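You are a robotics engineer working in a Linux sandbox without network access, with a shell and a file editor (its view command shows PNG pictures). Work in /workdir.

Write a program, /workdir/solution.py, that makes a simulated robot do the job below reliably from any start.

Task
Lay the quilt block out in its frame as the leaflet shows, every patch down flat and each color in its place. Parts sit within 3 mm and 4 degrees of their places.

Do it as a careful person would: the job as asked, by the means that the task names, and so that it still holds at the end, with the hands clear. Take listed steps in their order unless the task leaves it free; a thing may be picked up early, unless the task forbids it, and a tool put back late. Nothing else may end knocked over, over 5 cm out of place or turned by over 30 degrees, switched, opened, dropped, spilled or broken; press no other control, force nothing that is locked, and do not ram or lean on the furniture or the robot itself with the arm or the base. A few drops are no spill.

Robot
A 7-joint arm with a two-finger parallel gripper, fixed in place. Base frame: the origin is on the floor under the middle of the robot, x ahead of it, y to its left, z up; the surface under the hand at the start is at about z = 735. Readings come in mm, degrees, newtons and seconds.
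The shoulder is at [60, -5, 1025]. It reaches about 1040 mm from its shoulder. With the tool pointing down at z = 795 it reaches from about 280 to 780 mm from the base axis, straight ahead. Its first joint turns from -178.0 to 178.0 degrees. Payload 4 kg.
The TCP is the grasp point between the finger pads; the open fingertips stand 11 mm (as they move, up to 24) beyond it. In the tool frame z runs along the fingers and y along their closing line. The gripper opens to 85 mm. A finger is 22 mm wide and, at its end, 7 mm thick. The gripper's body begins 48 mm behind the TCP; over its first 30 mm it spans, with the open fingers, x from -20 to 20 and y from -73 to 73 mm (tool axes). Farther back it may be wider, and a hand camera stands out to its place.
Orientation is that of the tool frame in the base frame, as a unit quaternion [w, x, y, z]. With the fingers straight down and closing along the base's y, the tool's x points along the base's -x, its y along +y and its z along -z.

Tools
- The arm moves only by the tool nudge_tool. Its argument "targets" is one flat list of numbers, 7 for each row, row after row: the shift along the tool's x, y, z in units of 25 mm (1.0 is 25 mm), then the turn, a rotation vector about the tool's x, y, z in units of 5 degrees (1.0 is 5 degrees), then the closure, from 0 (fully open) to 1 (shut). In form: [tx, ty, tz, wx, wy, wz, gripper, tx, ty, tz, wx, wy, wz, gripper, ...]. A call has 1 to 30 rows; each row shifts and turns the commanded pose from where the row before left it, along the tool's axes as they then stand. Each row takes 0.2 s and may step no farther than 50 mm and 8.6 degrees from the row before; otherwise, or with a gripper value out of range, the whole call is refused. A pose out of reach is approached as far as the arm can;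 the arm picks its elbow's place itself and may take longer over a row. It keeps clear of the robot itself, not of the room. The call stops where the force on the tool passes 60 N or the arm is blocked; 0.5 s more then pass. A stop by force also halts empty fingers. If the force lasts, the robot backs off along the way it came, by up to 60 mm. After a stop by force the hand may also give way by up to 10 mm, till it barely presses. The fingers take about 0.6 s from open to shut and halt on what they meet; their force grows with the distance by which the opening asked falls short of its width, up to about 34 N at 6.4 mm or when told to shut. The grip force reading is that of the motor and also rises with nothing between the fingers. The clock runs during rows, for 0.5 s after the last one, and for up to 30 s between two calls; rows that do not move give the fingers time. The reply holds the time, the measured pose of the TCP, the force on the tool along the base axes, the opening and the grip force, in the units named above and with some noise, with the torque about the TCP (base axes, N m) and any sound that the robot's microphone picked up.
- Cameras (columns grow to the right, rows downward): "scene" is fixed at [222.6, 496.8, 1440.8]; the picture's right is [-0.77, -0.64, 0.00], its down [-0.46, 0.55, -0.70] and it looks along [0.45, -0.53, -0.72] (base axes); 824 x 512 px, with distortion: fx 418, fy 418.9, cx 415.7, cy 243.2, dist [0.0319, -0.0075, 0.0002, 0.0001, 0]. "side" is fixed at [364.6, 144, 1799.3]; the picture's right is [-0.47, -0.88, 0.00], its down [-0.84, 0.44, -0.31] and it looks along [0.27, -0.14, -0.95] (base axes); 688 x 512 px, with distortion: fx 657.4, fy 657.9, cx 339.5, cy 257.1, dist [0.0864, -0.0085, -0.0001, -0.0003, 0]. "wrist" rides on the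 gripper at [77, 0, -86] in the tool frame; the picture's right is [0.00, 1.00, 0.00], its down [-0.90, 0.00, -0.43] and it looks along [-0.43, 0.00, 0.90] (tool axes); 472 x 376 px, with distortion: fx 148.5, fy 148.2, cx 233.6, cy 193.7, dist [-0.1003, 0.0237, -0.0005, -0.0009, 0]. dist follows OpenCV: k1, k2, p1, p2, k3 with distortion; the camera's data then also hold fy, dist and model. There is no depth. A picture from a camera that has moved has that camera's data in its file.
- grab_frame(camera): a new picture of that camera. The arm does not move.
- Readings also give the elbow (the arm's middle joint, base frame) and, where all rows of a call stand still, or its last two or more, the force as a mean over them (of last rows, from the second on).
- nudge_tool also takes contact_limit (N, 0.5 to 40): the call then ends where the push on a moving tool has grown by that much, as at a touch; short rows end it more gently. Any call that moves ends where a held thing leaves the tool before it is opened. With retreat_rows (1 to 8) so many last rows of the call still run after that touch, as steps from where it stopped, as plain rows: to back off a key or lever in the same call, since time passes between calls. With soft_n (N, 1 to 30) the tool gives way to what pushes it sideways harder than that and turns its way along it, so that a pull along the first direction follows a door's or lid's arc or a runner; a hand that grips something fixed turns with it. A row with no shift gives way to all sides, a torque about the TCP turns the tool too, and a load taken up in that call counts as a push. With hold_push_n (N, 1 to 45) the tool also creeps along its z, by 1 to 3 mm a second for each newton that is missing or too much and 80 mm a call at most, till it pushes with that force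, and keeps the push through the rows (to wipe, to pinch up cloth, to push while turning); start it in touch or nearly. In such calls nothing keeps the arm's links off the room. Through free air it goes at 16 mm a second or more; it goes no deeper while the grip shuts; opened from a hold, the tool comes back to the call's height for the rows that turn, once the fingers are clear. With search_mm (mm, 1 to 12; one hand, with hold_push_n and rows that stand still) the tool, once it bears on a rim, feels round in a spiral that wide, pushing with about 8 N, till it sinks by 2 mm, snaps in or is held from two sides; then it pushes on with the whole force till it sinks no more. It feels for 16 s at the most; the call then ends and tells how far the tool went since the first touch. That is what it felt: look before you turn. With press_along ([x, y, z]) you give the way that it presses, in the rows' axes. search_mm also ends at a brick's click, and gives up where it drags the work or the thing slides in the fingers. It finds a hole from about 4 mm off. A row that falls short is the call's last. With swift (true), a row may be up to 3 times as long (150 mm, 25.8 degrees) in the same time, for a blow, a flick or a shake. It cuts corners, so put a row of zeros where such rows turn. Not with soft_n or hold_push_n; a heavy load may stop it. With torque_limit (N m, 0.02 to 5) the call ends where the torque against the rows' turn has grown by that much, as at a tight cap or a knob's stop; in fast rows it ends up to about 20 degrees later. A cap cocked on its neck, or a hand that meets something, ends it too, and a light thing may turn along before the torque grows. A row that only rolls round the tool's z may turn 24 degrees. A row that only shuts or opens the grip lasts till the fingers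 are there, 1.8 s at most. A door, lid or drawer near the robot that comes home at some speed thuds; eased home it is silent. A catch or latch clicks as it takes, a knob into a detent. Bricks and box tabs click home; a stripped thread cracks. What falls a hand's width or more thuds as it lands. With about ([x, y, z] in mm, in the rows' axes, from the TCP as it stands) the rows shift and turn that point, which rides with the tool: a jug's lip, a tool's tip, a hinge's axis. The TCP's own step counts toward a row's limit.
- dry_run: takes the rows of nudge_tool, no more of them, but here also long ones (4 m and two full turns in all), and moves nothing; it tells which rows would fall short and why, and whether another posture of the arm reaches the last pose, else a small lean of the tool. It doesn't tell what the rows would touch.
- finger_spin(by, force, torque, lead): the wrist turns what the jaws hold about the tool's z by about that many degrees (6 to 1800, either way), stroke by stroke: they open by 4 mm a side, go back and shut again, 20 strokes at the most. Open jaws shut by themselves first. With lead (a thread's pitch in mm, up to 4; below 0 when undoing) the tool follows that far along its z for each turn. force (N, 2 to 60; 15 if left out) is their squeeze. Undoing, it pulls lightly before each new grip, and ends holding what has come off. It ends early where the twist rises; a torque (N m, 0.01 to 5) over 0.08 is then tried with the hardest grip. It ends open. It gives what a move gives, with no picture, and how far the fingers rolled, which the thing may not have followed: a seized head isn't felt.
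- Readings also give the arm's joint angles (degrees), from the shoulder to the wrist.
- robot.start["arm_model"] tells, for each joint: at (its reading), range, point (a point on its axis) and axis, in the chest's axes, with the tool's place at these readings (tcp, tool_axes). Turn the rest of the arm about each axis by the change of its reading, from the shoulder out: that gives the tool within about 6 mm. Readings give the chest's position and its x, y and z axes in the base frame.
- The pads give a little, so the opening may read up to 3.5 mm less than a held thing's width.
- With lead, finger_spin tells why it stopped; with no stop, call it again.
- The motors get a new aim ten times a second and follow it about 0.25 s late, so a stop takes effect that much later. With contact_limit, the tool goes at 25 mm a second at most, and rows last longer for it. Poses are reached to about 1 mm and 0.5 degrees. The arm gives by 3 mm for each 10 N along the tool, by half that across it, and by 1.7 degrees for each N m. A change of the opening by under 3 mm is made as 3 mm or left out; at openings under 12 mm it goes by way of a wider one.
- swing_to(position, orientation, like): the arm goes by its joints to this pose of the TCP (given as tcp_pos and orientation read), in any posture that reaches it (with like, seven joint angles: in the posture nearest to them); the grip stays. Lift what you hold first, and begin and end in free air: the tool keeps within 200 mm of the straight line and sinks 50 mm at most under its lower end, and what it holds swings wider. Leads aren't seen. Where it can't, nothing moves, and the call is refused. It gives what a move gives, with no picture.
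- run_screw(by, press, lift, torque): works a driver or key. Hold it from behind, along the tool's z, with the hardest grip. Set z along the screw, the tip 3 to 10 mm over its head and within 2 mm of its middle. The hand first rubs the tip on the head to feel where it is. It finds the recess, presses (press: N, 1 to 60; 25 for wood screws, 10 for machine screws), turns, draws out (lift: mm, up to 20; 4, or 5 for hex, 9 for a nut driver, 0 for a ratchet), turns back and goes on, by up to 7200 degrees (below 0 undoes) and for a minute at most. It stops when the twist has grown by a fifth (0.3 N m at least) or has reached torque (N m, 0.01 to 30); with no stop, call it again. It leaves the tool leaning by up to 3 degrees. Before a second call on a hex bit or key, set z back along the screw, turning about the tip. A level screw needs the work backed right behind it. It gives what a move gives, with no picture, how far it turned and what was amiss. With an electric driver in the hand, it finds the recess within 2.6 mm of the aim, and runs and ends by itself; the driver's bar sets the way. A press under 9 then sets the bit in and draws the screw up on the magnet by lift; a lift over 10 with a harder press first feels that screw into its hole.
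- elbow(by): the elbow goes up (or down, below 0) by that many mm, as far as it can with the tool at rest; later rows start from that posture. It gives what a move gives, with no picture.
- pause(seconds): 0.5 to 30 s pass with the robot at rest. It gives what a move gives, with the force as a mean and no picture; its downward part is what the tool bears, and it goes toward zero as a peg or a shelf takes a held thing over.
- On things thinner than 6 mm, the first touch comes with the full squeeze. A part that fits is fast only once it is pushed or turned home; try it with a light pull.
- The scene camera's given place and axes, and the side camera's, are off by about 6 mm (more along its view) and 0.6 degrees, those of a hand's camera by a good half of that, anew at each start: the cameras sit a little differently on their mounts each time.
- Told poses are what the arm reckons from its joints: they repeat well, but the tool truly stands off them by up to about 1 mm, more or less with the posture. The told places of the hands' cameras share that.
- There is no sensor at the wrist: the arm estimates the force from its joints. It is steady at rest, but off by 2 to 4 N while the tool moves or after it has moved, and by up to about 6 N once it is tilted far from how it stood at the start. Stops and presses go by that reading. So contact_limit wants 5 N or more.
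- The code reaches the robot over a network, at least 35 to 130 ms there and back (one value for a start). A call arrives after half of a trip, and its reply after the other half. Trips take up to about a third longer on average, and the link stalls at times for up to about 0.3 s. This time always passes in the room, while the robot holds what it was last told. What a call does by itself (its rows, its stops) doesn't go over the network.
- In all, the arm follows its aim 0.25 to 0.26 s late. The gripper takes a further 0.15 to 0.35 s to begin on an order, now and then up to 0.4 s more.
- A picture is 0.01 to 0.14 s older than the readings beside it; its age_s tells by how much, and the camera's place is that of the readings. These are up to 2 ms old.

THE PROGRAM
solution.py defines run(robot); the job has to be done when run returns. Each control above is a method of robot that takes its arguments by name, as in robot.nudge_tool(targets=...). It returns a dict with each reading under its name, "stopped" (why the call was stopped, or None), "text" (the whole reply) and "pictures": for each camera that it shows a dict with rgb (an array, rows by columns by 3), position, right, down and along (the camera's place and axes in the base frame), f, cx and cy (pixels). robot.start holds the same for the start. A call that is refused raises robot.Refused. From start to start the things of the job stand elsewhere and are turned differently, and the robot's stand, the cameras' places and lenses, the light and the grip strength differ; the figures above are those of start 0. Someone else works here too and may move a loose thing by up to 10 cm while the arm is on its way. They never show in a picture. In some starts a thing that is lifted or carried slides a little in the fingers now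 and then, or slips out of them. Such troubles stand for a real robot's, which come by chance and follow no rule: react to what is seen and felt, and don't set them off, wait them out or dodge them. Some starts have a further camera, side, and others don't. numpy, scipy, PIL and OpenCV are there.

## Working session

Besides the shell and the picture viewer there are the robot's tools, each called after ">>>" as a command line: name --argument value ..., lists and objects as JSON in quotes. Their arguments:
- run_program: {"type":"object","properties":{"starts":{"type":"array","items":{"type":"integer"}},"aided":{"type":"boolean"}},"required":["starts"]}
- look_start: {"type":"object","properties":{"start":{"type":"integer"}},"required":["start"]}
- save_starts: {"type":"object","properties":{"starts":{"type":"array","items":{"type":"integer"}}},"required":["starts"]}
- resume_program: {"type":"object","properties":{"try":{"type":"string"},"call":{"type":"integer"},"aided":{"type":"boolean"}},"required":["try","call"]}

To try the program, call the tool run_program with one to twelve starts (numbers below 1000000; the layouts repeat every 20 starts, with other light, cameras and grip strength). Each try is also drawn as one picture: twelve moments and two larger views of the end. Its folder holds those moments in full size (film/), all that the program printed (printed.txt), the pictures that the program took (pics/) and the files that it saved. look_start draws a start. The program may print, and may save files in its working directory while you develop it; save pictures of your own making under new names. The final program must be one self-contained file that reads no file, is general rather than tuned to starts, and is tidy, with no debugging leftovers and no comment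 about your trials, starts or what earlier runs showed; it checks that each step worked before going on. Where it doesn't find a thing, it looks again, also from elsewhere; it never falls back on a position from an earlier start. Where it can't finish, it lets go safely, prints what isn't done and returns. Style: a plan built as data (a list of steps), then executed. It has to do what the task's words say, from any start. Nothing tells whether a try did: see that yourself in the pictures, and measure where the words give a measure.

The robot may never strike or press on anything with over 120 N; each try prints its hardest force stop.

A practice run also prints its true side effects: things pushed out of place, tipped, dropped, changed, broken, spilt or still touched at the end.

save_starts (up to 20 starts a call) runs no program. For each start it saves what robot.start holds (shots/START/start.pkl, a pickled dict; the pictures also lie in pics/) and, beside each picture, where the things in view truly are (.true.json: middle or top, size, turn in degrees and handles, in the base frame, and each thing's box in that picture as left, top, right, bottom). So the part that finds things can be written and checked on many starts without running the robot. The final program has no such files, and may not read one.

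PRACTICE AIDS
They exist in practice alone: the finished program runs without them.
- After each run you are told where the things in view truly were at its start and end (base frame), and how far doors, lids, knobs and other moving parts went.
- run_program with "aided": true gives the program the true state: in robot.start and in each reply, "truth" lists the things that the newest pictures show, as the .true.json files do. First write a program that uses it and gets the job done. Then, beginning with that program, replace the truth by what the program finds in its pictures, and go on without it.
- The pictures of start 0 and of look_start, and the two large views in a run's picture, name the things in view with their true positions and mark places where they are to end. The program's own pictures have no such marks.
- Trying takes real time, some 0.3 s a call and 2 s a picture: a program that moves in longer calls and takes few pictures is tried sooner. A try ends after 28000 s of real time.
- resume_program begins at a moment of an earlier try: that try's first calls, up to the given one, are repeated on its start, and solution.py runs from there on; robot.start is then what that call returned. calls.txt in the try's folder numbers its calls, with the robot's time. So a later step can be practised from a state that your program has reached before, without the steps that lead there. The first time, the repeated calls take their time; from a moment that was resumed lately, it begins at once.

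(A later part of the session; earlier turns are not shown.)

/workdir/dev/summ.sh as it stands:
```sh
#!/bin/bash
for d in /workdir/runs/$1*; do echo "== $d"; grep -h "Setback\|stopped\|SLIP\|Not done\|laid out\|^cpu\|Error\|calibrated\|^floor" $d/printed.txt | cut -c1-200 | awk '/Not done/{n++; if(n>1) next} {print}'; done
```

>>> run_program --starts '[1,3,4,5,6,7]' --aided true

```text
start 1: the program ran to its end; ended at 737 s after 372 calls; force stops 0; side effects: none; picture: runs/007_start1/film.png
truly, at the start (base frame, mm): block frame middle [630.0, 0.0, 754.0], turned -90.0 degrees; large square patch middle [742.0, -360.0, 755.0], turned -86.0 degrees; triangle patch middle [656.0, 316.0, 755.0], turned 2.0 degrees; cream curve patch middle [596.0, 215.0, 755.0], turned -92.0 degrees; navy arch patch middle [745.0, 215.0, 755.0], turned -88.0 degrees; corner square patch middle [750.0, 335.0, 755.0], turned -85.0 degrees; triangle patch middle [535.0, -339.0, 755.0], turned -2.0 degrees; cream curve patch middle [531.0, 215.0, 755.0], turned -87.0 degrees; navy arch patch middle [670.0, 216.0, 755.0], turned -93.0 degrees; corner square patch middle [640.0, -325.0, 755.0], turned -94.0 degrees; triangle patch middle [536.0, 340.0, 755.0], turned -93.0 degrees; cream curve patch middle [596.0, -215.0, 755.0], turned -88.0 degrees; navy arch patch middle [745.0, -214.0, 755.0], turned -92.0 degrees; corner square patch middle [680.0, 395.0, 755.0], turned -96.0 degrees; triangle patch middle [534.0, -390.0, 755.0], turned -178.0 degrees; cream curve patch middle [531.0, -215.0, 755.0], turned -93.0 degrees
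truly, at the end (base frame, mm): block frame middle [630.0, 0.0, 754.0], turned -90.0 degrees; large square patch middle [742.0, -360.0, 755.0], turned -86.0 degrees; triangle patch middle [656.0, 316.0, 755.0], turned 2.0 degrees; cream curve patch middle [596.0, 215.0, 755.0], turned -92.0 degrees; navy arch patch middle [712.0, 0.0, 769.0], turned -90.0 degrees; corner square patch middle [550.0, 80.0, 769.0], turned -90.0 degrees; triangle patch middle [535.0, -339.0, 755.0], turned -2.0 degrees; cream curve patch middle [700.0, 0.0, 769.0], turned -90.0 degrees; navy arch patch middle [630.0, -81.0, 769.0], turned -180.0 degrees; corner square patch middle [710.0, 80.0, 769.0], turned -90.0 degrees; triangle patch middle [536.0, 340.0, 755.0], turned -93.0 degrees; cream curve patch middle [562.0, 0.0, 769.0], turned 88.0 degrees; navy arch patch middle [630.0, 82.0, 769.0], turned 0.0 degrees; corner square patch middle [710.0, -79.0, 769.0], turned -90.0 degrees; triangle patch middle [534.0, -390.0, 755.0], turned -178.0 degrees; cream curve patch middle [630.0, 69.0, 769.0], turned 0.0 degrees
.0
  loose triangle pink [ 544.8 -330.7  749.5] -1.8
  loose triangle pink [ 524.9 -400.9  749.5] -178.0
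  loose triangle teal [665.7 324.5 749.5] 2.0
  loose triangle teal [545.5 329.5 749.5] -93.1
    [pic 114]    [pic 115]  examine [551.86  15.49 764.86] 13.6 0.31 11
  askew [544.73   6.44 778.02] 16.3 0.43 16
Setback in 'lay the near cream curve': the patch has moved
near cream curve
    [pic 116]    [pic 117]    [pic 118]      astray Kind(shape='curve', colour='cream') 4 0.22426486 [ 831.2  -185.21  753.5 ] 174.0
      astray Kind(shape='curve', colour='cream') 4 0.3028322 [560.98  -2.   753.5 ] 180.0
      astray Kind(shape='curve', colour='cream') 4 0.2652493 [510.98  30.5  753.5 ] 0.0
      astray Kind(shape='curve', colour='cream') 18.0 0.29141623 [565.98  -4.5  767.5 ] 180.0
      astray Kind(shape='curve', colour='cream') 18.0 0.28850564 [518.48  30.5  767.5 ] 0.0
    [pic 119]    [pic 120]    [pic 121]      astray Kind(shape='curve', colour='cream') 4 0.22426486 [ 831.2  -185.21  753.5 ] 174.0
      astray Kind(shape='curve', colour='cream') 4 0.3028322 [560.98  -2.   753.5 ] 180.0
      astray Kind(shape='curve', colour='cream') 4 0.2652493 [510.98  30.5  753.5 ] 0.0
      astray Kind(shape='curve', colour='cream') 18.0 0.29141623 [565.98  -4.5  767.5 ] 180.0
      astray Kind(shape='curve', colour='cream') 18.0 0.28850564 [518.48  30.5  767.5 ] 0.0
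      astray Kind(shape='curve', colour='cream') 4 0.28326166 [568.27  -1.9  753.5 ] 180.0
      astray Kind(shape='curve', colour='cream') 18.0 0.25786123 [565.77   5.6  767.5 ] 174.0
  loose curve cream [595.7 215.1 749.5] -2.2
  loose curve cream [566.   -4.5 767.5] 180.0
  loose large square yellow [ 742.1 -361.1  749.5] 49.0
  loose triangle pink [ 545.2 -330.6  749.5] -1.9
  loose triangle pink [ 525.1 -400.7  749.5] -178.0
  loose triangle teal [665.6 324.6 749.5] 1.9
  loose triangle teal [545.3 329.5 749.5] -93.1
    [pic 122]Setback in 'lay the near cream curve': the patch is no longer where it was
Not done: lay the near cream curve
Not done: lay the right cream curve
Not done: inspect the block after each curve is laid
Not done: lay the far left pink triangle
Not done: lay the near left teal triangle
Not done: lay the near right pink triangle
Not done: lay the far right teal triangle
Not done: inspect the block after each triangle is laid
Not done: lay the middle yellow large square
Not done: inspect the block after each large square is laid
cpu 142.39698639099998 wall 650.3497018814087

start 3: the program ran to its end; ended at 848 s after 425 calls; force stops 0; side effects: none; picture: runs/007_start3/film.png
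truly, at the start (base frame, mm): block frame middle [630.0, 0.0, 754.0], turned -90.0 degrees; large square patch middle [742.0, -360.0, 755.0], turned -86.0 degrees; triangle patch middle [656.0, 316.0, 755.0], turned 2.0 degrees; cream curve patch middle [596.0, 215.0, 755.0], turned -92.0 degrees; navy arch patch middle [745.0, 215.0, 755.0], turned -88.0 degrees; corner square patch middle [750.0, 335.0, 755.0], turned -85.0 degrees; triangle patch middle [535.0, -339.0, 755.0], turned -2.0 degrees; cream curve patch middle [531.0, 215.0, 755.0], turned -87.0 degrees; navy arch patch middle [670.0, 216.0, 755.0], turned -93.0 degrees; corner square patch middle [640.0, -325.0, 755.0], turned -94.0 degrees; triangle patch middle [536.0, 340.0, 755.0], turned -93.0 degrees; cream curve patch middle [596.0, -215.0, 755.0], turned -88.0 degrees; navy arch patch middle [745.0, -214.0, 755.0], turned -92.0 degrees; corner square patch middle [680.0, 395.0, 755.0], turned -96.0 degrees; triangle patch middle [534.0, -390.0, 755.0], turned -178.0 degrees; cream curve patch middle [531.0, -215.0, 755.0], turned -93.0 degrees
truly, at the end (base frame, mm): block frame middle [631.0, 0.0, 754.0], turned -90.0 degrees; large square patch middle [742.0, -360.0, 755.0], turned -86.0 degrees; triangle patch middle [656.0, 316.0, 755.0], turned 2.0 degrees; cream curve patch middle [631.0, -68.0, 769.0], turned 180.0 degrees; navy arch patch middle [712.0, 0.0, 769.0], turned -90.0 degrees; corner square patch middle [552.0, 80.0, 769.0], turned -90.0 degrees; triangle patch middle [535.0, -339.0, 755.0], turned -2.0 degrees; cream curve patch middle [700.0, 1.0, 769.0], turned -90.0 degrees; navy arch patch middle [630.0, -81.0, 769.0], turned 180.0 degrees; corner square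 patch middle [711.0, 80.0, 769.0], turned -90.0 degrees; triangle patch middle [536.0, 340.0, 755.0], turned -93.0 degrees; cream curve patch middle [562.0, 0.0, 769.0], turned 90.0 degrees; navy arch patch middle [631.0, 82.0, 769.0], turned 0.0 degrees; corner square patch middle [711.0, -80.0, 769.0], turned 180.0 degrees; triangle patch middle [534.0, -390.0, 755.0], turned -178.0 degrees; cream curve patch middle [631.0, 70.0, 769.0], turned 0.0 degrees
11 [ 842.23 -119.07  753.2 ] 180.0
      astray Kind(shape='curve', colour='cream') 18.0 0.2497338 [ 832.23 -121.57  767.2 ] 180.0
      astray Kind(shape='curve', colour='cream') 18.0 0.23866728 [854.76 122.78 767.2 ] 162.0
      astray Kind(shape='curve', colour='cream') 4 0.28977546 [512.2   32.35 753.2 ] 0.0
      astray Kind(shape='curve', colour='cream') 18.0 0.27228245 [519.7   44.85 767.2 ] 0.0
      astray Kind(shape='curve', colour='cream') 18.0 0.23135051 [594.7  112.35 767.2 ] -90.00000000000001
    [pic 133]    [pic 134]    [pic 135]      astray Kind(shape='curve', colour='cream') 4 0.24157211 [ 842.23 -119.07  753.2 ] 180.0
      astray Kind(shape='curve', colour='cream') 18.0 0.2497338 [ 832.23 -121.57  767.2 ] 180.0
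      astray Kind(shape='curve', colour='cream') 18.0 0.23866728 [854.76 122.78 767.2 ] 162.0
      astray Kind(shape='curve', colour='cream') 4 0.28977546 [512.2   32.35 753.2 ] 0.0
      astray Kind(shape='curve', colour='cream') 18.0 0.27228245 [519.7   44.85 767.2 ] 0.0
      astray Kind(shape='curve', colour='cream') 18.0 0.23135051 [594.7  112.35 767.2 ] -90.00000000000001
    [pic 136]    [pic 137]      astray Kind(shape='curve', colour='cream') 4 0.24157211 [ 842.23 -119.07  753.2 ] 180.0
      astray Kind(shape='curve', colour='cream') 18.0 0.2497338 [ 832.23 -121.57  767.2 ] 180.0
      astray Kind(shape='curve', colour='cream') 18.0 0.23866728 [854.76 122.78 767.2 ] 162.0
      astray Kind(shape='curve', colour='cream') 4 0.28977546 [512.2   32.35 753.2 ] 0.0
      astray Kind(shape='curve', colour='cream') 18.0 0.27228245 [519.7   44.85 767.2 ] 0.0
      astray Kind(shape='curve', colour='cream') 18.0 0.23135051 [594.7  112.35 767.2 ] -90.00000000000001
  loose large square yellow [ 743.3 -358.2  749.2] 49.5
  loose triangle pink [ 545.7 -328.4  749.2] -1.1
  loose triangle pink [ 526.4 -398.6  749.2] -177.3
  loose triangle teal [544.4 331.  749.2] -92.3
  loose triangle teal [664.3 325.8 749.2] 2.6
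Setback in 'lay the right cream curve': no such patch is to be seen
Not done: lay the right cream curve
Not done: inspect the block after each curve is laid
Not done: lay the far left pink triangle
Not done: lay the near left teal triangle
Not done: lay the near right pink triangle
Not done: lay the far right teal triangle
Not done: inspect the block after each triangle is laid
Not done: lay the middle yellow large square
Not done: inspect the block after each large square is laid
cpu 209.03611898 wall 774.3253803253174

start 4: the program ran to its end; ended at 557 s after 342 calls; force stops 0; side effects: none; picture: runs/007_start4/film.png
truly, at the start (base frame, mm): block frame middle [630.0, 0.0, 754.0], turned -90.0 degrees; large square patch middle [742.0, -360.0, 755.0], turned -86.0 degrees; triangle patch middle [656.0, 316.0, 755.0], turned 2.0 degrees; cream curve patch middle [596.0, 215.0, 755.0], turned -92.0 degrees; navy arch patch middle [745.0, 215.0, 755.0], turned -88.0 degrees; corner square patch middle [750.0, 335.0, 755.0], turned -85.0 degrees; triangle patch middle [535.0, -339.0, 755.0], turned -2.0 degrees; cream curve patch middle [531.0, 215.0, 755.0], turned -87.0 degrees; navy arch patch middle [670.0, 216.0, 755.0], turned -93.0 degrees; corner square patch middle [640.0, -325.0, 755.0], turned -94.0 degrees; triangle patch middle [536.0, 340.0, 755.0], turned -93.0 degrees; cream curve patch middle [596.0, -215.0, 755.0], turned -88.0 degrees; navy arch patch middle [745.0, -214.0, 755.0], turned -92.0 degrees; corner square patch middle [680.0, 395.0, 755.0], turned -96.0 degrees; triangle patch middle [534.0, -390.0, 755.0], turned -178.0 degrees; cream curve patch middle [531.0, -215.0, 755.0], turned -93.0 degrees
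truly, at the end (base frame, mm): block frame middle [630.0, 0.0, 754.0], turned -90.0 degrees; large square patch middle [630.0, 1.0, 769.0], turned -45.0 degrees; triangle patch middle [601.0, 29.0, 769.0], turned 90.0 degrees; cream curve patch middle [561.0, 0.0, 769.0], turned 90.0 degrees; navy arch patch middle [631.0, -81.0, 769.0], turned 180.0 degrees; corner square patch middle [551.0, 80.0, 769.0], turned -90.0 degrees; triangle patch middle [660.0, 30.0, 769.0], turned 0.0 degrees; cream curve patch middle [631.0, -69.0, 769.0], turned 180.0 degrees; navy arch patch middle [549.0, 0.0, 769.0], turned 90.0 degrees; corner square patch middle [550.0, -80.0, 769.0], turned -90.0 degrees; triangle patch middle [659.0, -29.0, 769.0], turned -90.0 degrees; cream curve patch middle [631.0, 70.0, 769.0], turned 0.0 degrees; navy arch patch middle [712.0, 1.0, 769.0], turned -90.0 degrees; corner square patch middle [710.0, -80.0, 769.0], turned -180.0 degrees; triangle patch middle [601.0, -29.0, 769.0], turned -179.0 degrees; cream curve patch middle [700.0, 0.0, 769.0], turned -90.0 degrees
360.1   748.03] 0.2 0.94 58
  grasp 1.9 lean 12 twist 22.0 at [ 741.98 -360.11  749.03] from above [ 0.06  0.06 -0.38  0.01  0.01  0.03]
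  width 12.0 [ 0.04  0.34 -0.55  0.17 -0.07  0.13]
    [pic 95] TRUE held [-0.13  0.66  0.64] yaw 44.9 tilt 0    held still [ 0.09 -0.08  0.06] 1.0 16 moved [ 0.14 -0.05  0.18] 1.0 16
    frame [ 0.12  0.32 -0.09  0.01  0.01  0.02] 1.0 52 52
  touch entry [0.   0.25] 1.12 off [-0.    0.03 -0.67 -0.12 -0.09  0.25] 1.0
  slid [-0.4   0.28 -0.    0.   -0.    0.25] z 0.3
    [pic 96]    [pic 97]    frame [-0.22 -0.17 -0.03 -0.05 -0.03 -0.01] 1.0 51 51
  check [ 0.43  0.2  -0.08] 0.93 free [-1.75  0.36 -1.1 ] 0.98 rise -0.8 OFF [0.03 0.48] [0.48 0.17] crowd 0.0
    [pic 98]    frame [ 0.28 -0.17  0.19  0.02 -0.    0.03] 1.0 82 82
  inspect far left teal corner square    [0.16 0.3  0.29] 1.0 12 OFF [0.91 1.06] [1.39 0.  ]
  inspect near left pink corner square   [-0.46  0.09  0.19] 1.0 12 OFF [-0.99  0.97] [1.39 0.5 ]
  inspect near right teal corner square  [-1.07 -0.21 -0.74] 1.0 12 OFF [-1.38 -0.79] [1.59 0.83]
  inspect far right pink corner square   [ 0.04 -0.5   0.05] 1.0 12 OFF [ 0.29 -1.04] [1.08 0.18]
  inspect far navy arch                  [ 0.1  -0.26 -0.  ] 1.0 25 OFF [1.01 0.48] [1.11 0.23]
  inspect left navy arch                 [-0.23  0.59  0.03] 1.0 24 OFF [0.44 1.26] [1.33 0.2 ]
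  inspect near navy arch                 [-0.96  0.23  0.13] 1.0 18 OFF [-1.73  0.06] [1.73 0.04]
  inspect right navy arch                [-0.96 -0.39 -0.43] 1.0 24 OFF [-0.4  -1.31] [1.37 0.4 ]
  inspect far cream curve                [ 0.12 -0.42 -0.22] 1.0 20 OFF [ 0.88 -0.48] [1.   0.68]
  inspect left cream curve               [-0.52  0.51  0.35] 1.0 19 OFF [-0.38  1.28] [1.34 0.19]
  inspect near cream curve               [-0.43  0.22 -0.33] 1.0 18 OFF [-1.58  0.27] [1.61 0.07]
  inspect right cream curve              [ 0.01 -0.24  0.32] 1.0 19 OFF [ 0.43 -1.38] [1.44 0.1 ]
  inspect far left pink triangle         [-0.15  0.03  0.05] 1.0 17 OFF [0.99 1.  ] [1.41 0.32]
  inspect near left teal triangle        [-0.5  -0.02  0.43] 1.0 17 OFF [-1.15  0.73] [1.36 0.31]
  inspect near right pink triangle       [-0.56  0.1  -0.66] 1.0 17 OFF [-1.06 -0.95] [1.43 0.15]
  inspect far right teal triangle        [-0.27  0.08  0.69] 1.0 17 OFF [ 0.19 -0.71] [0.74 0.23]
  inspect middle yellow large square     [ 0.15  0.06 -0.07] 0.97 34 OFF [0.18 0.54] [0.56 0.1 ]
The quilt block is laid out.
cpu 16.428008822000002 wall 451.96484899520874

start 5: the program ran to its end; ended at 617 s after 399 calls; force stops 0; side effects: none; picture: runs/007_start5/film.png
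truly, at the start (base frame, mm): block frame middle [630.0, 0.0, 754.0], turned -90.0 degrees; large square patch middle [742.0, -360.0, 755.0], turned -86.0 degrees; triangle patch middle [656.0, 316.0, 755.0], turned 2.0 degrees; cream curve patch middle [596.0, 215.0, 755.0], turned -92.0 degrees; navy arch patch middle [745.0, 215.0, 755.0], turned -88.0 degrees; corner square patch middle [750.0, 335.0, 755.0], turned -85.0 degrees; triangle patch middle [535.0, -339.0, 755.0], turned -2.0 degrees; cream curve patch middle [531.0, 215.0, 755.0], turned -87.0 degrees; navy arch patch middle [670.0, 216.0, 755.0], turned -93.0 degrees; corner square patch middle [640.0, -325.0, 755.0], turned -94.0 degrees; triangle patch middle [536.0, 340.0, 755.0], turned -93.0 degrees; cream curve patch middle [596.0, -215.0, 755.0], turned -88.0 degrees; navy arch patch middle [745.0, -214.0, 755.0], turned -92.0 degrees; corner square patch middle [680.0, 395.0, 755.0], turned -96.0 degrees; triangle patch middle [534.0, -390.0, 755.0], turned -178.0 degrees; cream curve patch middle [531.0, -215.0, 755.0], turned -93.0 degrees
truly, at the end (base frame, mm): block frame middle [630.0, 0.0, 754.0], turned -90.0 degrees; large square patch middle [631.0, -1.0, 769.0], turned -44.0 degrees; triangle patch middle [600.0, 29.0, 769.0], turned 90.0 degrees; cream curve patch middle [560.0, 0.0, 769.0], turned 90.0 degrees; navy arch patch middle [630.0, -82.0, 769.0], turned -180.0 degrees; corner square patch middle [550.0, 79.0, 769.0], turned -90.0 degrees; triangle patch middle [659.0, 29.0, 769.0], turned 0.0 degrees; cream curve patch middle [630.0, -70.0, 769.0], turned -180.0 degrees; navy arch patch middle [548.0, 0.0, 769.0], turned 90.0 degrees; corner square patch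 middle [710.0, 80.0, 769.0], turned -90.0 degrees; triangle patch middle [660.0, -29.0, 769.0], turned -89.0 degrees; cream curve patch middle [630.0, 70.0, 769.0], turned 1.0 degrees; navy arch patch middle [712.0, 0.0, 769.0], turned -90.0 degrees; corner square patch middle [710.0, -80.0, 769.0], turned -180.0 degrees; triangle patch middle [601.0, -30.0, 769.0], turned -180.0 degrees; cream curve patch middle [700.0, 0.0, 769.0], turned -90.0 degrees
359.19  748.65] 0.4 0.97 59
  grasp 1.9 lean 12 twist -8.0 at [ 741.29 -359.21  749.04] from above [ 0.07  0.06 -0.14 -0.02  0.02 -0.01]
  width 12.0 [-0.04 -0.58 -0.45 -0.07 -0.06  0.09]
    [pic 109] TRUE held [ 1.02  0.16 -1.  ] yaw -44.6 tilt 0    held still [-0.45  0.13  0.07] 0.93 14 moved [-0.78  0.23  0.15] 0.94 16
    frame [ 0.19  0.4  -0.32  0.02  0.01  0.03] 1.0 49 49
  touch entry [-0.25  0.25] 1.28 off [ 0.41 -0.13  0.26  0.14 -0.25  0.1 ] 1.0
  slid [ 0.96 -0.58  0.   -0.    0.    0.1 ] z 1.0
    [pic 110]    [pic 111]    frame [-0.16 -0.25 -0.36 -0.02 -0.01 -0.01] 1.0 49 49
  check [0.12 0.04 0.38] 0.9 free [ 0.62  0.38 -0.12] 0.9 rise 1.1 OFF [ 1.08 -0.54] [1.21 0.48] crowd 0.0
    [pic 112]    frame [-0.2  -0.13 -0.11  0.02 -0.   -0.04] 1.0 80 80
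  inspect far left teal corner square    [0.38 0.3  0.58] 1.0 12 OFF [0.77 1.18] [1.41 0.08]
  inspect near left pink corner square   [-0.7  -0.63 -0.37] 1.0 12 OFF [-1.16  0.24] [1.18 0.04]
  inspect near right teal corner square  [-0.83 -0.29 -0.04] 1.0 12 OFF [-1.38 -0.96] [1.68 0.16]
  inspect far right pink corner square   [-0.22 -0.25  0.16] 1.0 12 OFF [ 0.53 -0.83] [0.98 0.19]
  inspect far navy arch                  [0.81 0.16 0.21] 0.96 24 OFF [1.06 0.14] [1.07 0.22]
  inspect left navy arch                 [0.02 0.37 0.15] 1.0 24 OFF [0.36 1.37] [1.42 0.  ]
  inspect near navy arch                 [-0.91 -0.29  0.09] 1.0 16 OFF [-1.87 -0.46] [1.93 0.2 ]
  inspect right navy arch                [-0.25 -0.43 -0.  ] 1.0 24 OFF [-0.58 -1.23] [1.36 0.04]
  inspect far cream curve                [ 0.51 -0.13 -0.5 ] 1.0 20 OFF [ 1.29 -0.36] [1.34 0.11]
  inspect left cream curve               [-0.39  0.12  0.41] 1.0 19 OFF [-0.87  1.53] [1.75 0.87]
  inspect near cream curve               [-0.37  0.28 -0.26] 1.0 18 OFF [-1.61 -0.01] [1.61 0.05]
  inspect right cream curve              [-0.02 -0.44  0.6 ] 1.0 19 OFF [ 0.13 -1.38] [1.38 0.43]
  inspect far left pink triangle         [-0.16  0.52  0.03] 1.0 17 OFF [0.7  1.35] [1.52 0.27]
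  inspect near left teal triangle        [-0.16 -0.05  0.32] 1.0 17 OFF [-1.26  0.58] [1.38 0.43]
  inspect near right pink triangle       [-0.64  0.23 -0.6 ] 1.0 17 OFF [-1.07 -1.18] [1.59 0.29]
  inspect far right teal triangle        [ 0.32 -0.69  0.89] 1.0 17 OFF [ 1.25 -0.83] [1.5  0.66]
  inspect middle yellow large square     [-0.02  0.11 -0.14] 1.0 28 OFF [ 1.06 -0.43] [1.15 0.34]
The quilt block is laid out.
cpu 32.843543567000005 wall 495.7283184528351

start 6: the program ran to its end; ended at 634 s after 405 calls; force stops 0; side effects: none; picture: runs/007_start6/film.png
truly, at the start (base frame, mm): block frame middle [630.0, 0.0, 754.0], turned -90.0 degrees; large square patch middle [742.0, -360.0, 755.0], turned -86.0 degrees; triangle patch middle [656.0, 316.0, 755.0], turned 2.0 degrees; cream curve patch middle [596.0, 215.0, 755.0], turned -92.0 degrees; navy arch patch middle [745.0, 215.0, 755.0], turned -88.0 degrees; corner square patch middle [750.0, 335.0, 755.0], turned -85.0 degrees; triangle patch middle [535.0, -339.0, 755.0], turned -2.0 degrees; cream curve patch middle [531.0, 215.0, 755.0], turned -87.0 degrees; navy arch patch middle [670.0, 216.0, 755.0], turned -93.0 degrees; corner square patch middle [640.0, -325.0, 755.0], turned -94.0 degrees; triangle patch middle [536.0, 340.0, 755.0], turned -93.0 degrees; cream curve patch middle [596.0, -215.0, 755.0], turned -88.0 degrees; navy arch patch middle [745.0, -214.0, 755.0], turned -92.0 degrees; corner square patch middle [680.0, 395.0, 755.0], turned -96.0 degrees; triangle patch middle [534.0, -390.0, 755.0], turned -178.0 degrees; cream curve patch middle [531.0, -215.0, 755.0], turned -93.0 degrees
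truly, at the end (base frame, mm): block frame middle [630.0, 0.0, 754.0], turned -90.0 degrees; large square patch middle [631.0, 0.0, 769.0], turned -45.0 degrees; triangle patch middle [602.0, 30.0, 769.0], turned 90.0 degrees; cream curve patch middle [561.0, 0.0, 769.0], turned 90.0 degrees; navy arch patch middle [631.0, -81.0, 769.0], turned -180.0 degrees; corner square patch middle [550.0, 80.0, 769.0], turned -90.0 degrees; triangle patch middle [660.0, 29.0, 769.0], turned 0.0 degrees; cream curve patch middle [630.0, -69.0, 769.0], turned 180.0 degrees; navy arch patch middle [549.0, 0.0, 769.0], turned 90.0 degrees; corner square patch middle [710.0, 80.0, 769.0], turned -90.0 degrees; triangle patch middle [660.0, -30.0, 769.0], turned -90.0 degrees; cream curve patch middle [630.0, 70.0, 769.0], turned 0.0 degrees; navy arch patch middle [712.0, 1.0, 769.0], turned -90.0 degrees; corner square patch middle [710.0, -80.0, 769.0], turned -180.0 degrees; triangle patch middle [601.0, -29.0, 769.0], turned 180.0 degrees; cream curve patch middle [700.0, 0.0, 769.0], turned -90.0 degrees
 750.05] 1.6 0.97 62
  grasp 0.1 lean 0 twist -54.0 at [ 683.1  -172.13  749.7 ] from above [ 0.07  0.06  0.21  0.   -0.01  0.03]
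  width 12.3 [ 0.42 -0.48 -0.2  -0.17  0.18 -0.22]
    [pic 112] TRUE held [-0.83 -0.4  -1.19] yaw -44.7 tilt 0    held still [0.08 0.08 0.04] 1.0 17 moved [0.11 0.09 0.09] 1.0 17
    frame [ 0.13  0.26 -0.11 -0.04 -0.02  0.02] 1.0 53 53
  touch entry [-0.25 -0.25] 0.84 off [ 0.3   0.12  0.7  -0.08  0.09 -0.15] 0.8
  slid [-0.05 -0.03  0.   -0.   -0.   -0.15] z 0.6
    [pic 113]    [pic 114]    frame [ 0.03 -0.17 -0.01 -0.03 -0.02 -0.  ] 1.0 51 51
  check [ 0.32 -0.15 -0.27] 0.97 free [-0.12  0.81 -0.69] 0.97 rise 0.7 OFF [ 0.27 -0.18] [0.32 0.42] crowd 0.0
    [pic 115]    frame [-0.19 -0.11  0.17  0.02  0.03 -0.04] 1.0 80 80
  inspect far left teal corner square    [-0.16  0.24  0.34] 1.0 12 OFF [0.61 1.09] [1.25 0.07]
  inspect near left pink corner square   [-0.36  0.2  -0.02] 1.0 12 OFF [-0.95  0.97] [1.36 0.17]
  inspect near right teal corner square  [-0.55 -0.09 -0.63] 1.0 12 OFF [-0.68 -0.68] [0.96 0.84]
  inspect far right pink corner square   [ 0.08 -0.12 -0.02] 1.0 12 OFF [ 0.61 -0.81] [1.01 0.07]
  inspect far navy arch                  [ 0.33 -0.04  0.17] 0.96 24 OFF [0.91 0.62] [1.1  0.55]
  inspect left navy arch                 [-0.44  0.55 -0.47] 1.0 24 OFF [-0.04  1.15] [1.15 0.27]
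  inspect near navy arch                 [-1.05  0.11 -0.19] 1.0 19 OFF [-1.66  0.1 ] [1.66 0.07]
  inspect right navy arch                [-0.35 -0.77 -0.4 ] 1.0 24 OFF [ 0.06 -1.23] [1.23 0.19]
  inspect far cream curve                [ 0.78 -0.37 -0.11] 1.0 20 OFF [1.01 0.05] [1.02 0.01]
  inspect left cream curve               [-0.15 -0.24 -0.19] 1.0 19 OFF [-0.2   1.22] [1.23 0.21]
  inspect near cream curve               [-0.54  0.51 -0.65] 1.0 18 OFF [-1.54  1.14] [1.91 0.77]
  inspect right cream curve              [ 0.2  -0.31 -0.07] 1.0 19 OFF [ 0.41 -1.33] [1.39 0.09]
  inspect far left pink triangle         [-0.19 -0.2   0.11] 1.0 17 OFF [0.72 0.59] [0.93 0.11]
  inspect near left teal triangle        [-0.68 -0.49  0.57] 1.0 17 OFF [-0.41  0.85] [0.94 0.02]
  inspect near right pink triangle       [-0.15 -0.14 -0.17] 1.0 17 OFF [-0.98 -0.59] [1.14 0.25]
  inspect far right teal triangle        [-0.18 -0.02  0.18] 1.0 17 OFF [ 0.82 -0.72] [1.09 0.19]
  inspect middle yellow large square     [ 0.27  0.15 -0.01] 0.94 33 OFF [ 0.54 -0.03] [0.54 0.43]
The quilt block is laid out.
cpu 21.228985866000002 wall 516.5136473178864

start 7: the program ran to its end; ended at 673 s after 436 calls; force stops 0; side effects: none; picture: runs/007_start7/film.png
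truly, at the start (base frame, mm): block frame middle [627.0, -4.0, 754.0], turned -89.0 degrees; large square patch middle [748.0, -361.0, 755.0], turned -85.0 degrees; triangle patch middle [645.0, 312.0, 755.0], turned 3.0 degrees; cream curve patch middle [588.0, 210.0, 755.0], turned -91.0 degrees; navy arch patch middle [737.0, 214.0, 755.0], turned -87.0 degrees; corner square patch middle [739.0, 334.0, 755.0], turned -84.0 degrees; triangle patch middle [541.0, -345.0, 755.0], turned -1.0 degrees; cream curve patch middle [523.0, 209.0, 755.0], turned -86.0 degrees; navy arch patch middle [662.0, 213.0, 755.0], turned -92.0 degrees; corner square patch middle [645.0, -329.0, 755.0], turned -93.0 degrees; triangle patch middle [525.0, 334.0, 755.0], turned -92.0 degrees; cream curve patch middle [598.0, -220.0, 755.0], turned -87.0 degrees; navy arch patch middle [747.0, -216.0, 755.0], turned -91.0 degrees; corner square patch middle [667.0, 392.0, 755.0], turned -95.0 degrees; triangle patch middle [541.0, -396.0, 755.0], turned -177.0 degrees; cream curve patch middle [533.0, -221.0, 755.0], turned -92.0 degrees
truly, at the end (base frame, mm): block frame middle [628.0, -4.0, 754.0], turned -88.0 degrees; large square patch middle [628.0, -5.0, 769.0], turned -44.0 degrees; triangle patch middle [598.0, 24.0, 769.0], turned 92.0 degrees; cream curve patch middle [629.0, -74.0, 769.0], turned -178.0 degrees; navy arch patch middle [710.0, -2.0, 769.0], turned -88.0 degrees; corner square patch middle [546.0, 73.0, 769.0], turned -88.0 degrees; triangle patch middle [657.0, 26.0, 769.0], turned 2.0 degrees; cream curve patch middle [698.0, -2.0, 769.0], turned -89.0 degrees; navy arch patch middle [630.0, -86.0, 769.0], turned -178.0 degrees; corner square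 patch middle [706.0, 78.0, 769.0], turned -88.0 degrees; triangle patch middle [658.0, -33.0, 769.0], turned -88.0 degrees; cream curve patch middle [559.0, -6.0, 769.0], turned 92.0 degrees; navy arch patch middle [626.0, 77.0, 769.0], turned 1.0 degrees; corner square patch middle [710.0, -82.0, 769.0], turned -178.0 degrees; triangle patch middle [599.0, -35.0, 769.0], turned -178.0 degrees; cream curve patch middle [625.0, 65.0, 769.0], turned 2.0 degrees
-361.28  748.34] 0.8 0.97 58
  grasp 1.9 lean 12 twist -12.0 at [ 746.96 -361.33  749.28] from above [ 0.02 -0.05 -0.21  0.    0.   -0.03]
  width 12.1 [-0.23 -0.64  0.7   0.07 -0.07 -0.13]
    [pic 113] TRUE held [ 0.59 -0.23 -0.99] yaw 44.8 tilt 0    held still [-0.45  0.01  0.05] 0.94 15 moved [-0.65  0.04  0.19] 0.94 17
    frame [-0.11 -0.2  -0.25 -0.01 -0.01 -0.  ] 1.0 51 51
  touch entry [-0.25  0.25] 1.2 off [ 0.89  0.37  0.23  0.15 -0.01  0.25] 0.6
  slid [ 0.48  0.42 -0.   -0.    0.    0.25] z 1.1
    [pic 114]    [pic 115]    frame [-0.09 -0.33 -0.04 -0.01 -0.05  0.05] 1.0 53 53
  check [-0.63 -0.54 -0.42] 0.93 free [-0.11  0.1  -0.53] 0.93 rise 0.4 OFF [-0.15 -0.12] [0.19 0.16] crowd 0.0
    [pic 116]    frame [ 0.07  0.31  0.21  0.01 -0.03 -0.03] 1.0 80 80
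  inspect far left teal corner square    [0.24 0.34 0.12] 1.0 12 OFF [0.79 1.2 ] [1.44 0.08]
  inspect near left pink corner square   [-1.23  0.16  0.05] 1.0 12 OFF [-1.42  1.16] [1.83 0.1 ]
  inspect near right teal corner square  [-0.73 -0.66 -0.28] 1.0 12 OFF [-1.37 -1.23] [1.85 0.32]
  inspect far right pink corner square   [ 0.16 -0.34  0.32] 1.0 12 OFF [ 0.87 -1.01] [1.33 0.53]
  inspect far navy arch                  [ 0.58 -0.23 -0.04] 0.92 23 OFF [1.14 0.33] [1.19 0.13]
  inspect left navy arch                 [ 0.52  0.47 -0.19] 1.0 24 OFF [0.08 1.32] [1.32 0.1 ]
  inspect near navy arch                 [-0.67 -0.52  0.17] 1.0 18 OFF [-1.52  0.22] [1.53 0.05]
  inspect right navy arch                [-0.36  0.02  0.25] 0.96 22 OFF [ 0.23 -0.94] [0.97 0.35]
  inspect far cream curve                [ 0.81 -0.53 -0.49] 1.0 20 OFF [ 1.33 -0.34] [1.37 0.42]
  inspect left cream curve               [-0.28  0.2  -0.25] 1.0 19 OFF [-1.32  1.38] [1.91 0.89]
  inspect near cream curve               [-0.35  0.36  0.08] 1.0 18 OFF [-1.11  0.23] [1.13 0.2 ]
  inspect right cream curve              [0.01 0.31 1.04] 1.0 19 OFF [-0.39 -0.8 ] [0.89 0.4 ]
  inspect far left pink triangle         [ 0.48 -0.21 -0.02] 1.0 17 OFF [1.02 1.17] [1.55 0.01]
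  inspect near left teal triangle        [ 0.   -0.18  0.54] 1.0 17 OFF [-1.07  0.68] [1.27 0.79]
  inspect near right pink triangle       [ 0.39  0.02 -0.09] 1.0 17 OFF [-0.79 -0.91] [1.21 0.27]
  inspect far right teal triangle        [-0.15  0.08 -0.37] 1.0 17 OFF [ 1.02 -0.14] [1.03 0.32]
  inspect middle yellow large square     [0.11 0.01 0.01] 1.0 28 OFF [-0.04 -0.1 ] [0.11 0.16]
The quilt block is laid out.
cpu 28.077315897 wall 565.3810937404633
```

```bash
cd /workdir/dev; ./summ.sh 007
```

```text
== /workdir/runs/007_start1
    [pic 0]    [pic 1]    [pic 2]    [pic 3]    [pic 4]    [pic 5]calibrated [-1.1  -0.62 -0.28  0.14  0.03  0.04  0.   -0.64 -0.26] [630.29  -0.57 760.2 ] [-0.08  0.01 -0.  ] 0.9842857142857143 [1. 1
floor -1.7047256186228879 758.5 [-1.1  -1.35  1.26]
    SLIP
    SLIP
Setback in 'lay the left cream curve': the patch does not go down
    [pic 71]Setback in 'lay the near cream curve': the patch is no longer where it was
    [pic 78]Setback in 'lay the near cream curve': the patch is no longer where it was
Setback in 'lay the near cream curve': the patch has moved
    [pic 93]Setback in 'lay the near cream curve': the patch is no longer where it was
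    [pic 100]Setback in 'lay the near cream curve': the patch is no longer where it was
    [pic 107]Setback in 'lay the near cream curve': the patch is no longer where it was
Setback in 'lay the near cream curve': the patch has moved
    [pic 122]Setback in 'lay the near cream curve': the patch is no longer where it was
Not done: lay the near cream curve
cpu 142.39698639099998 wall 650.3497018814087
== /workdir/runs/007_start3
    [pic 0]    [pic 1]    [pic 2]    [pic 3]    [pic 4]    [pic 5]calibrated [ 1.44 -2.16 -1.07  0.11 -0.01 -0.04  0.   -0.62 -0.44] [630.09   0.09 751.6 ] [ 0.02 -0.04  0.65] 0.9843971631205674 [1.02
floor 6.597397590260812 758.2 [ 1.44  0.69 -7.02]
Setback in 'lay the right navy arch': the patch does not go down
    [pic 81]Setback in 'lay the right cream curve': the patch is no longer where it was
Setback in 'lay the right cream curve': no such patch is to be seen
Setback in 'lay the right cream curve': no such patch is to be seen
Setback in 'lay the right cream curve': no such patch is to be seen
Setback in 'lay the right cream curve': no such patch is to be seen
Setback in 'lay the right cream curve': no such patch is to be seen
Setback in 'lay the right cream curve': no such patch is to be seen
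Setback in 'lay the right cream curve': no such patch is to be seen
Not done: lay the right cream curve
cpu 209.03611898 wall 774.3253803253174
== /workdir/runs/007_start4
    [pic 0]    [pic 1]    [pic 2]    [pic 3]    [pic 4]    [pic 5]calibrated [ 0.59 -3.22 -1.58  0.   -0.06 -0.04  0.   -0.58 -0.35] [630.26   0.08 760.7 ] [-0.   -0.01 -0.1 ] 0.9817415730337079 [0.98
floor -2.3039178535175324 758.4 [ 0.6  -4.21  0.5 ]
The quilt block is laid out.
cpu 16.428008822000002 wall 451.96484899520874
== /workdir/runs/007_start5
    [pic 0]    [pic 1]    [pic 2]    [pic 3]    [pic 4]    [pic 5]calibrated [-0.69  2.65  1.21  0.12 -0.1  -0.03  0.   -0.7  -0.47] [629.28   0.3  756.31] [-0.    0.14 -0.06] 0.9925705794947994 [0.99
floor 1.8890530398151668 758.2 [-0.68  3.46 -0.5 ]
Setback in 'lay the near left pink corner square': the fingers did not find the knob
    SLIP
The quilt block is laid out.
cpu 32.843543567000005 wall 495.7283184528351
== /workdir/runs/007_start6
    [pic 0]    [pic 1]    [pic 2]    [pic 3]    [pic 4]    [pic 5]calibrated [ 1.36 -1.04 -0.49 -0.12  0.13  0.03  0.   -0.68 -0.3 ] [631.06   0.05 762.27] [ 0.03 -0.03 -0.15] 0.9856527977044476 [1.03
floor -3.76678276932887 758.5 [ 1.35 -2.66  2.92]
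    stopped: stopped in row 8: the held thing left the tool; the commanded pose is now the measured one [590.7 180.6 827.5] 0.0
Setback in 'lay the near cream curve': stopped in row 8: the held thing left the tool; the commanded pose is now the measured one
    SLIP
    stopped: stopped in row 11: the held thing left the tool; the commanded pose is now the measured one [659.  -98.4 828.8] 0.0
Setback in 'lay the middle yellow large square': stopped in row 11: the held thing left the tool; the commanded pose is now the measured one
The quilt block is laid out.
cpu 21.228985866000002 wall 516.5136473178864
== /workdir/runs/007_start7
    [pic 0]    [pic 1]    [pic 2]    [pic 3]    [pic 4]    [pic 5]calibrated [-3.73 -3.46 -1.57 -0.12 -0.23 -0.02  0.   -0.62 -0.39] [626.82  -3.68 758.13] [0.06 0.08 1.24] 0.9832167832167832 [1.03 1.
floor 0.36922672547439106 758.5 [-3.73 -3.3  -1.91]
    stopped: stopped in row 15: the held thing left the tool; the commanded pose is now the measured one [699.9  64.7 826.9] 0.0
Setback in 'lay the far left teal corner square': stopped in row 15: the held thing left the tool; the commanded pose is now the measured one
    stopped: stopped in row 4: the held thing left the tool; the commanded pose is now the measured one [ 755.3 -215.2  827.3] 0.0
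Setback in 'lay the left navy arch': stopped in row 4: the held thing left the tool; the commanded pose is now the measured one
    SLIP
    SLIP
    SLIP
Setback in 'lay the middle yellow large square': the patch does not go down
The quilt block is laid out.
cpu 28.077315897 wall 565.3810937404633
```

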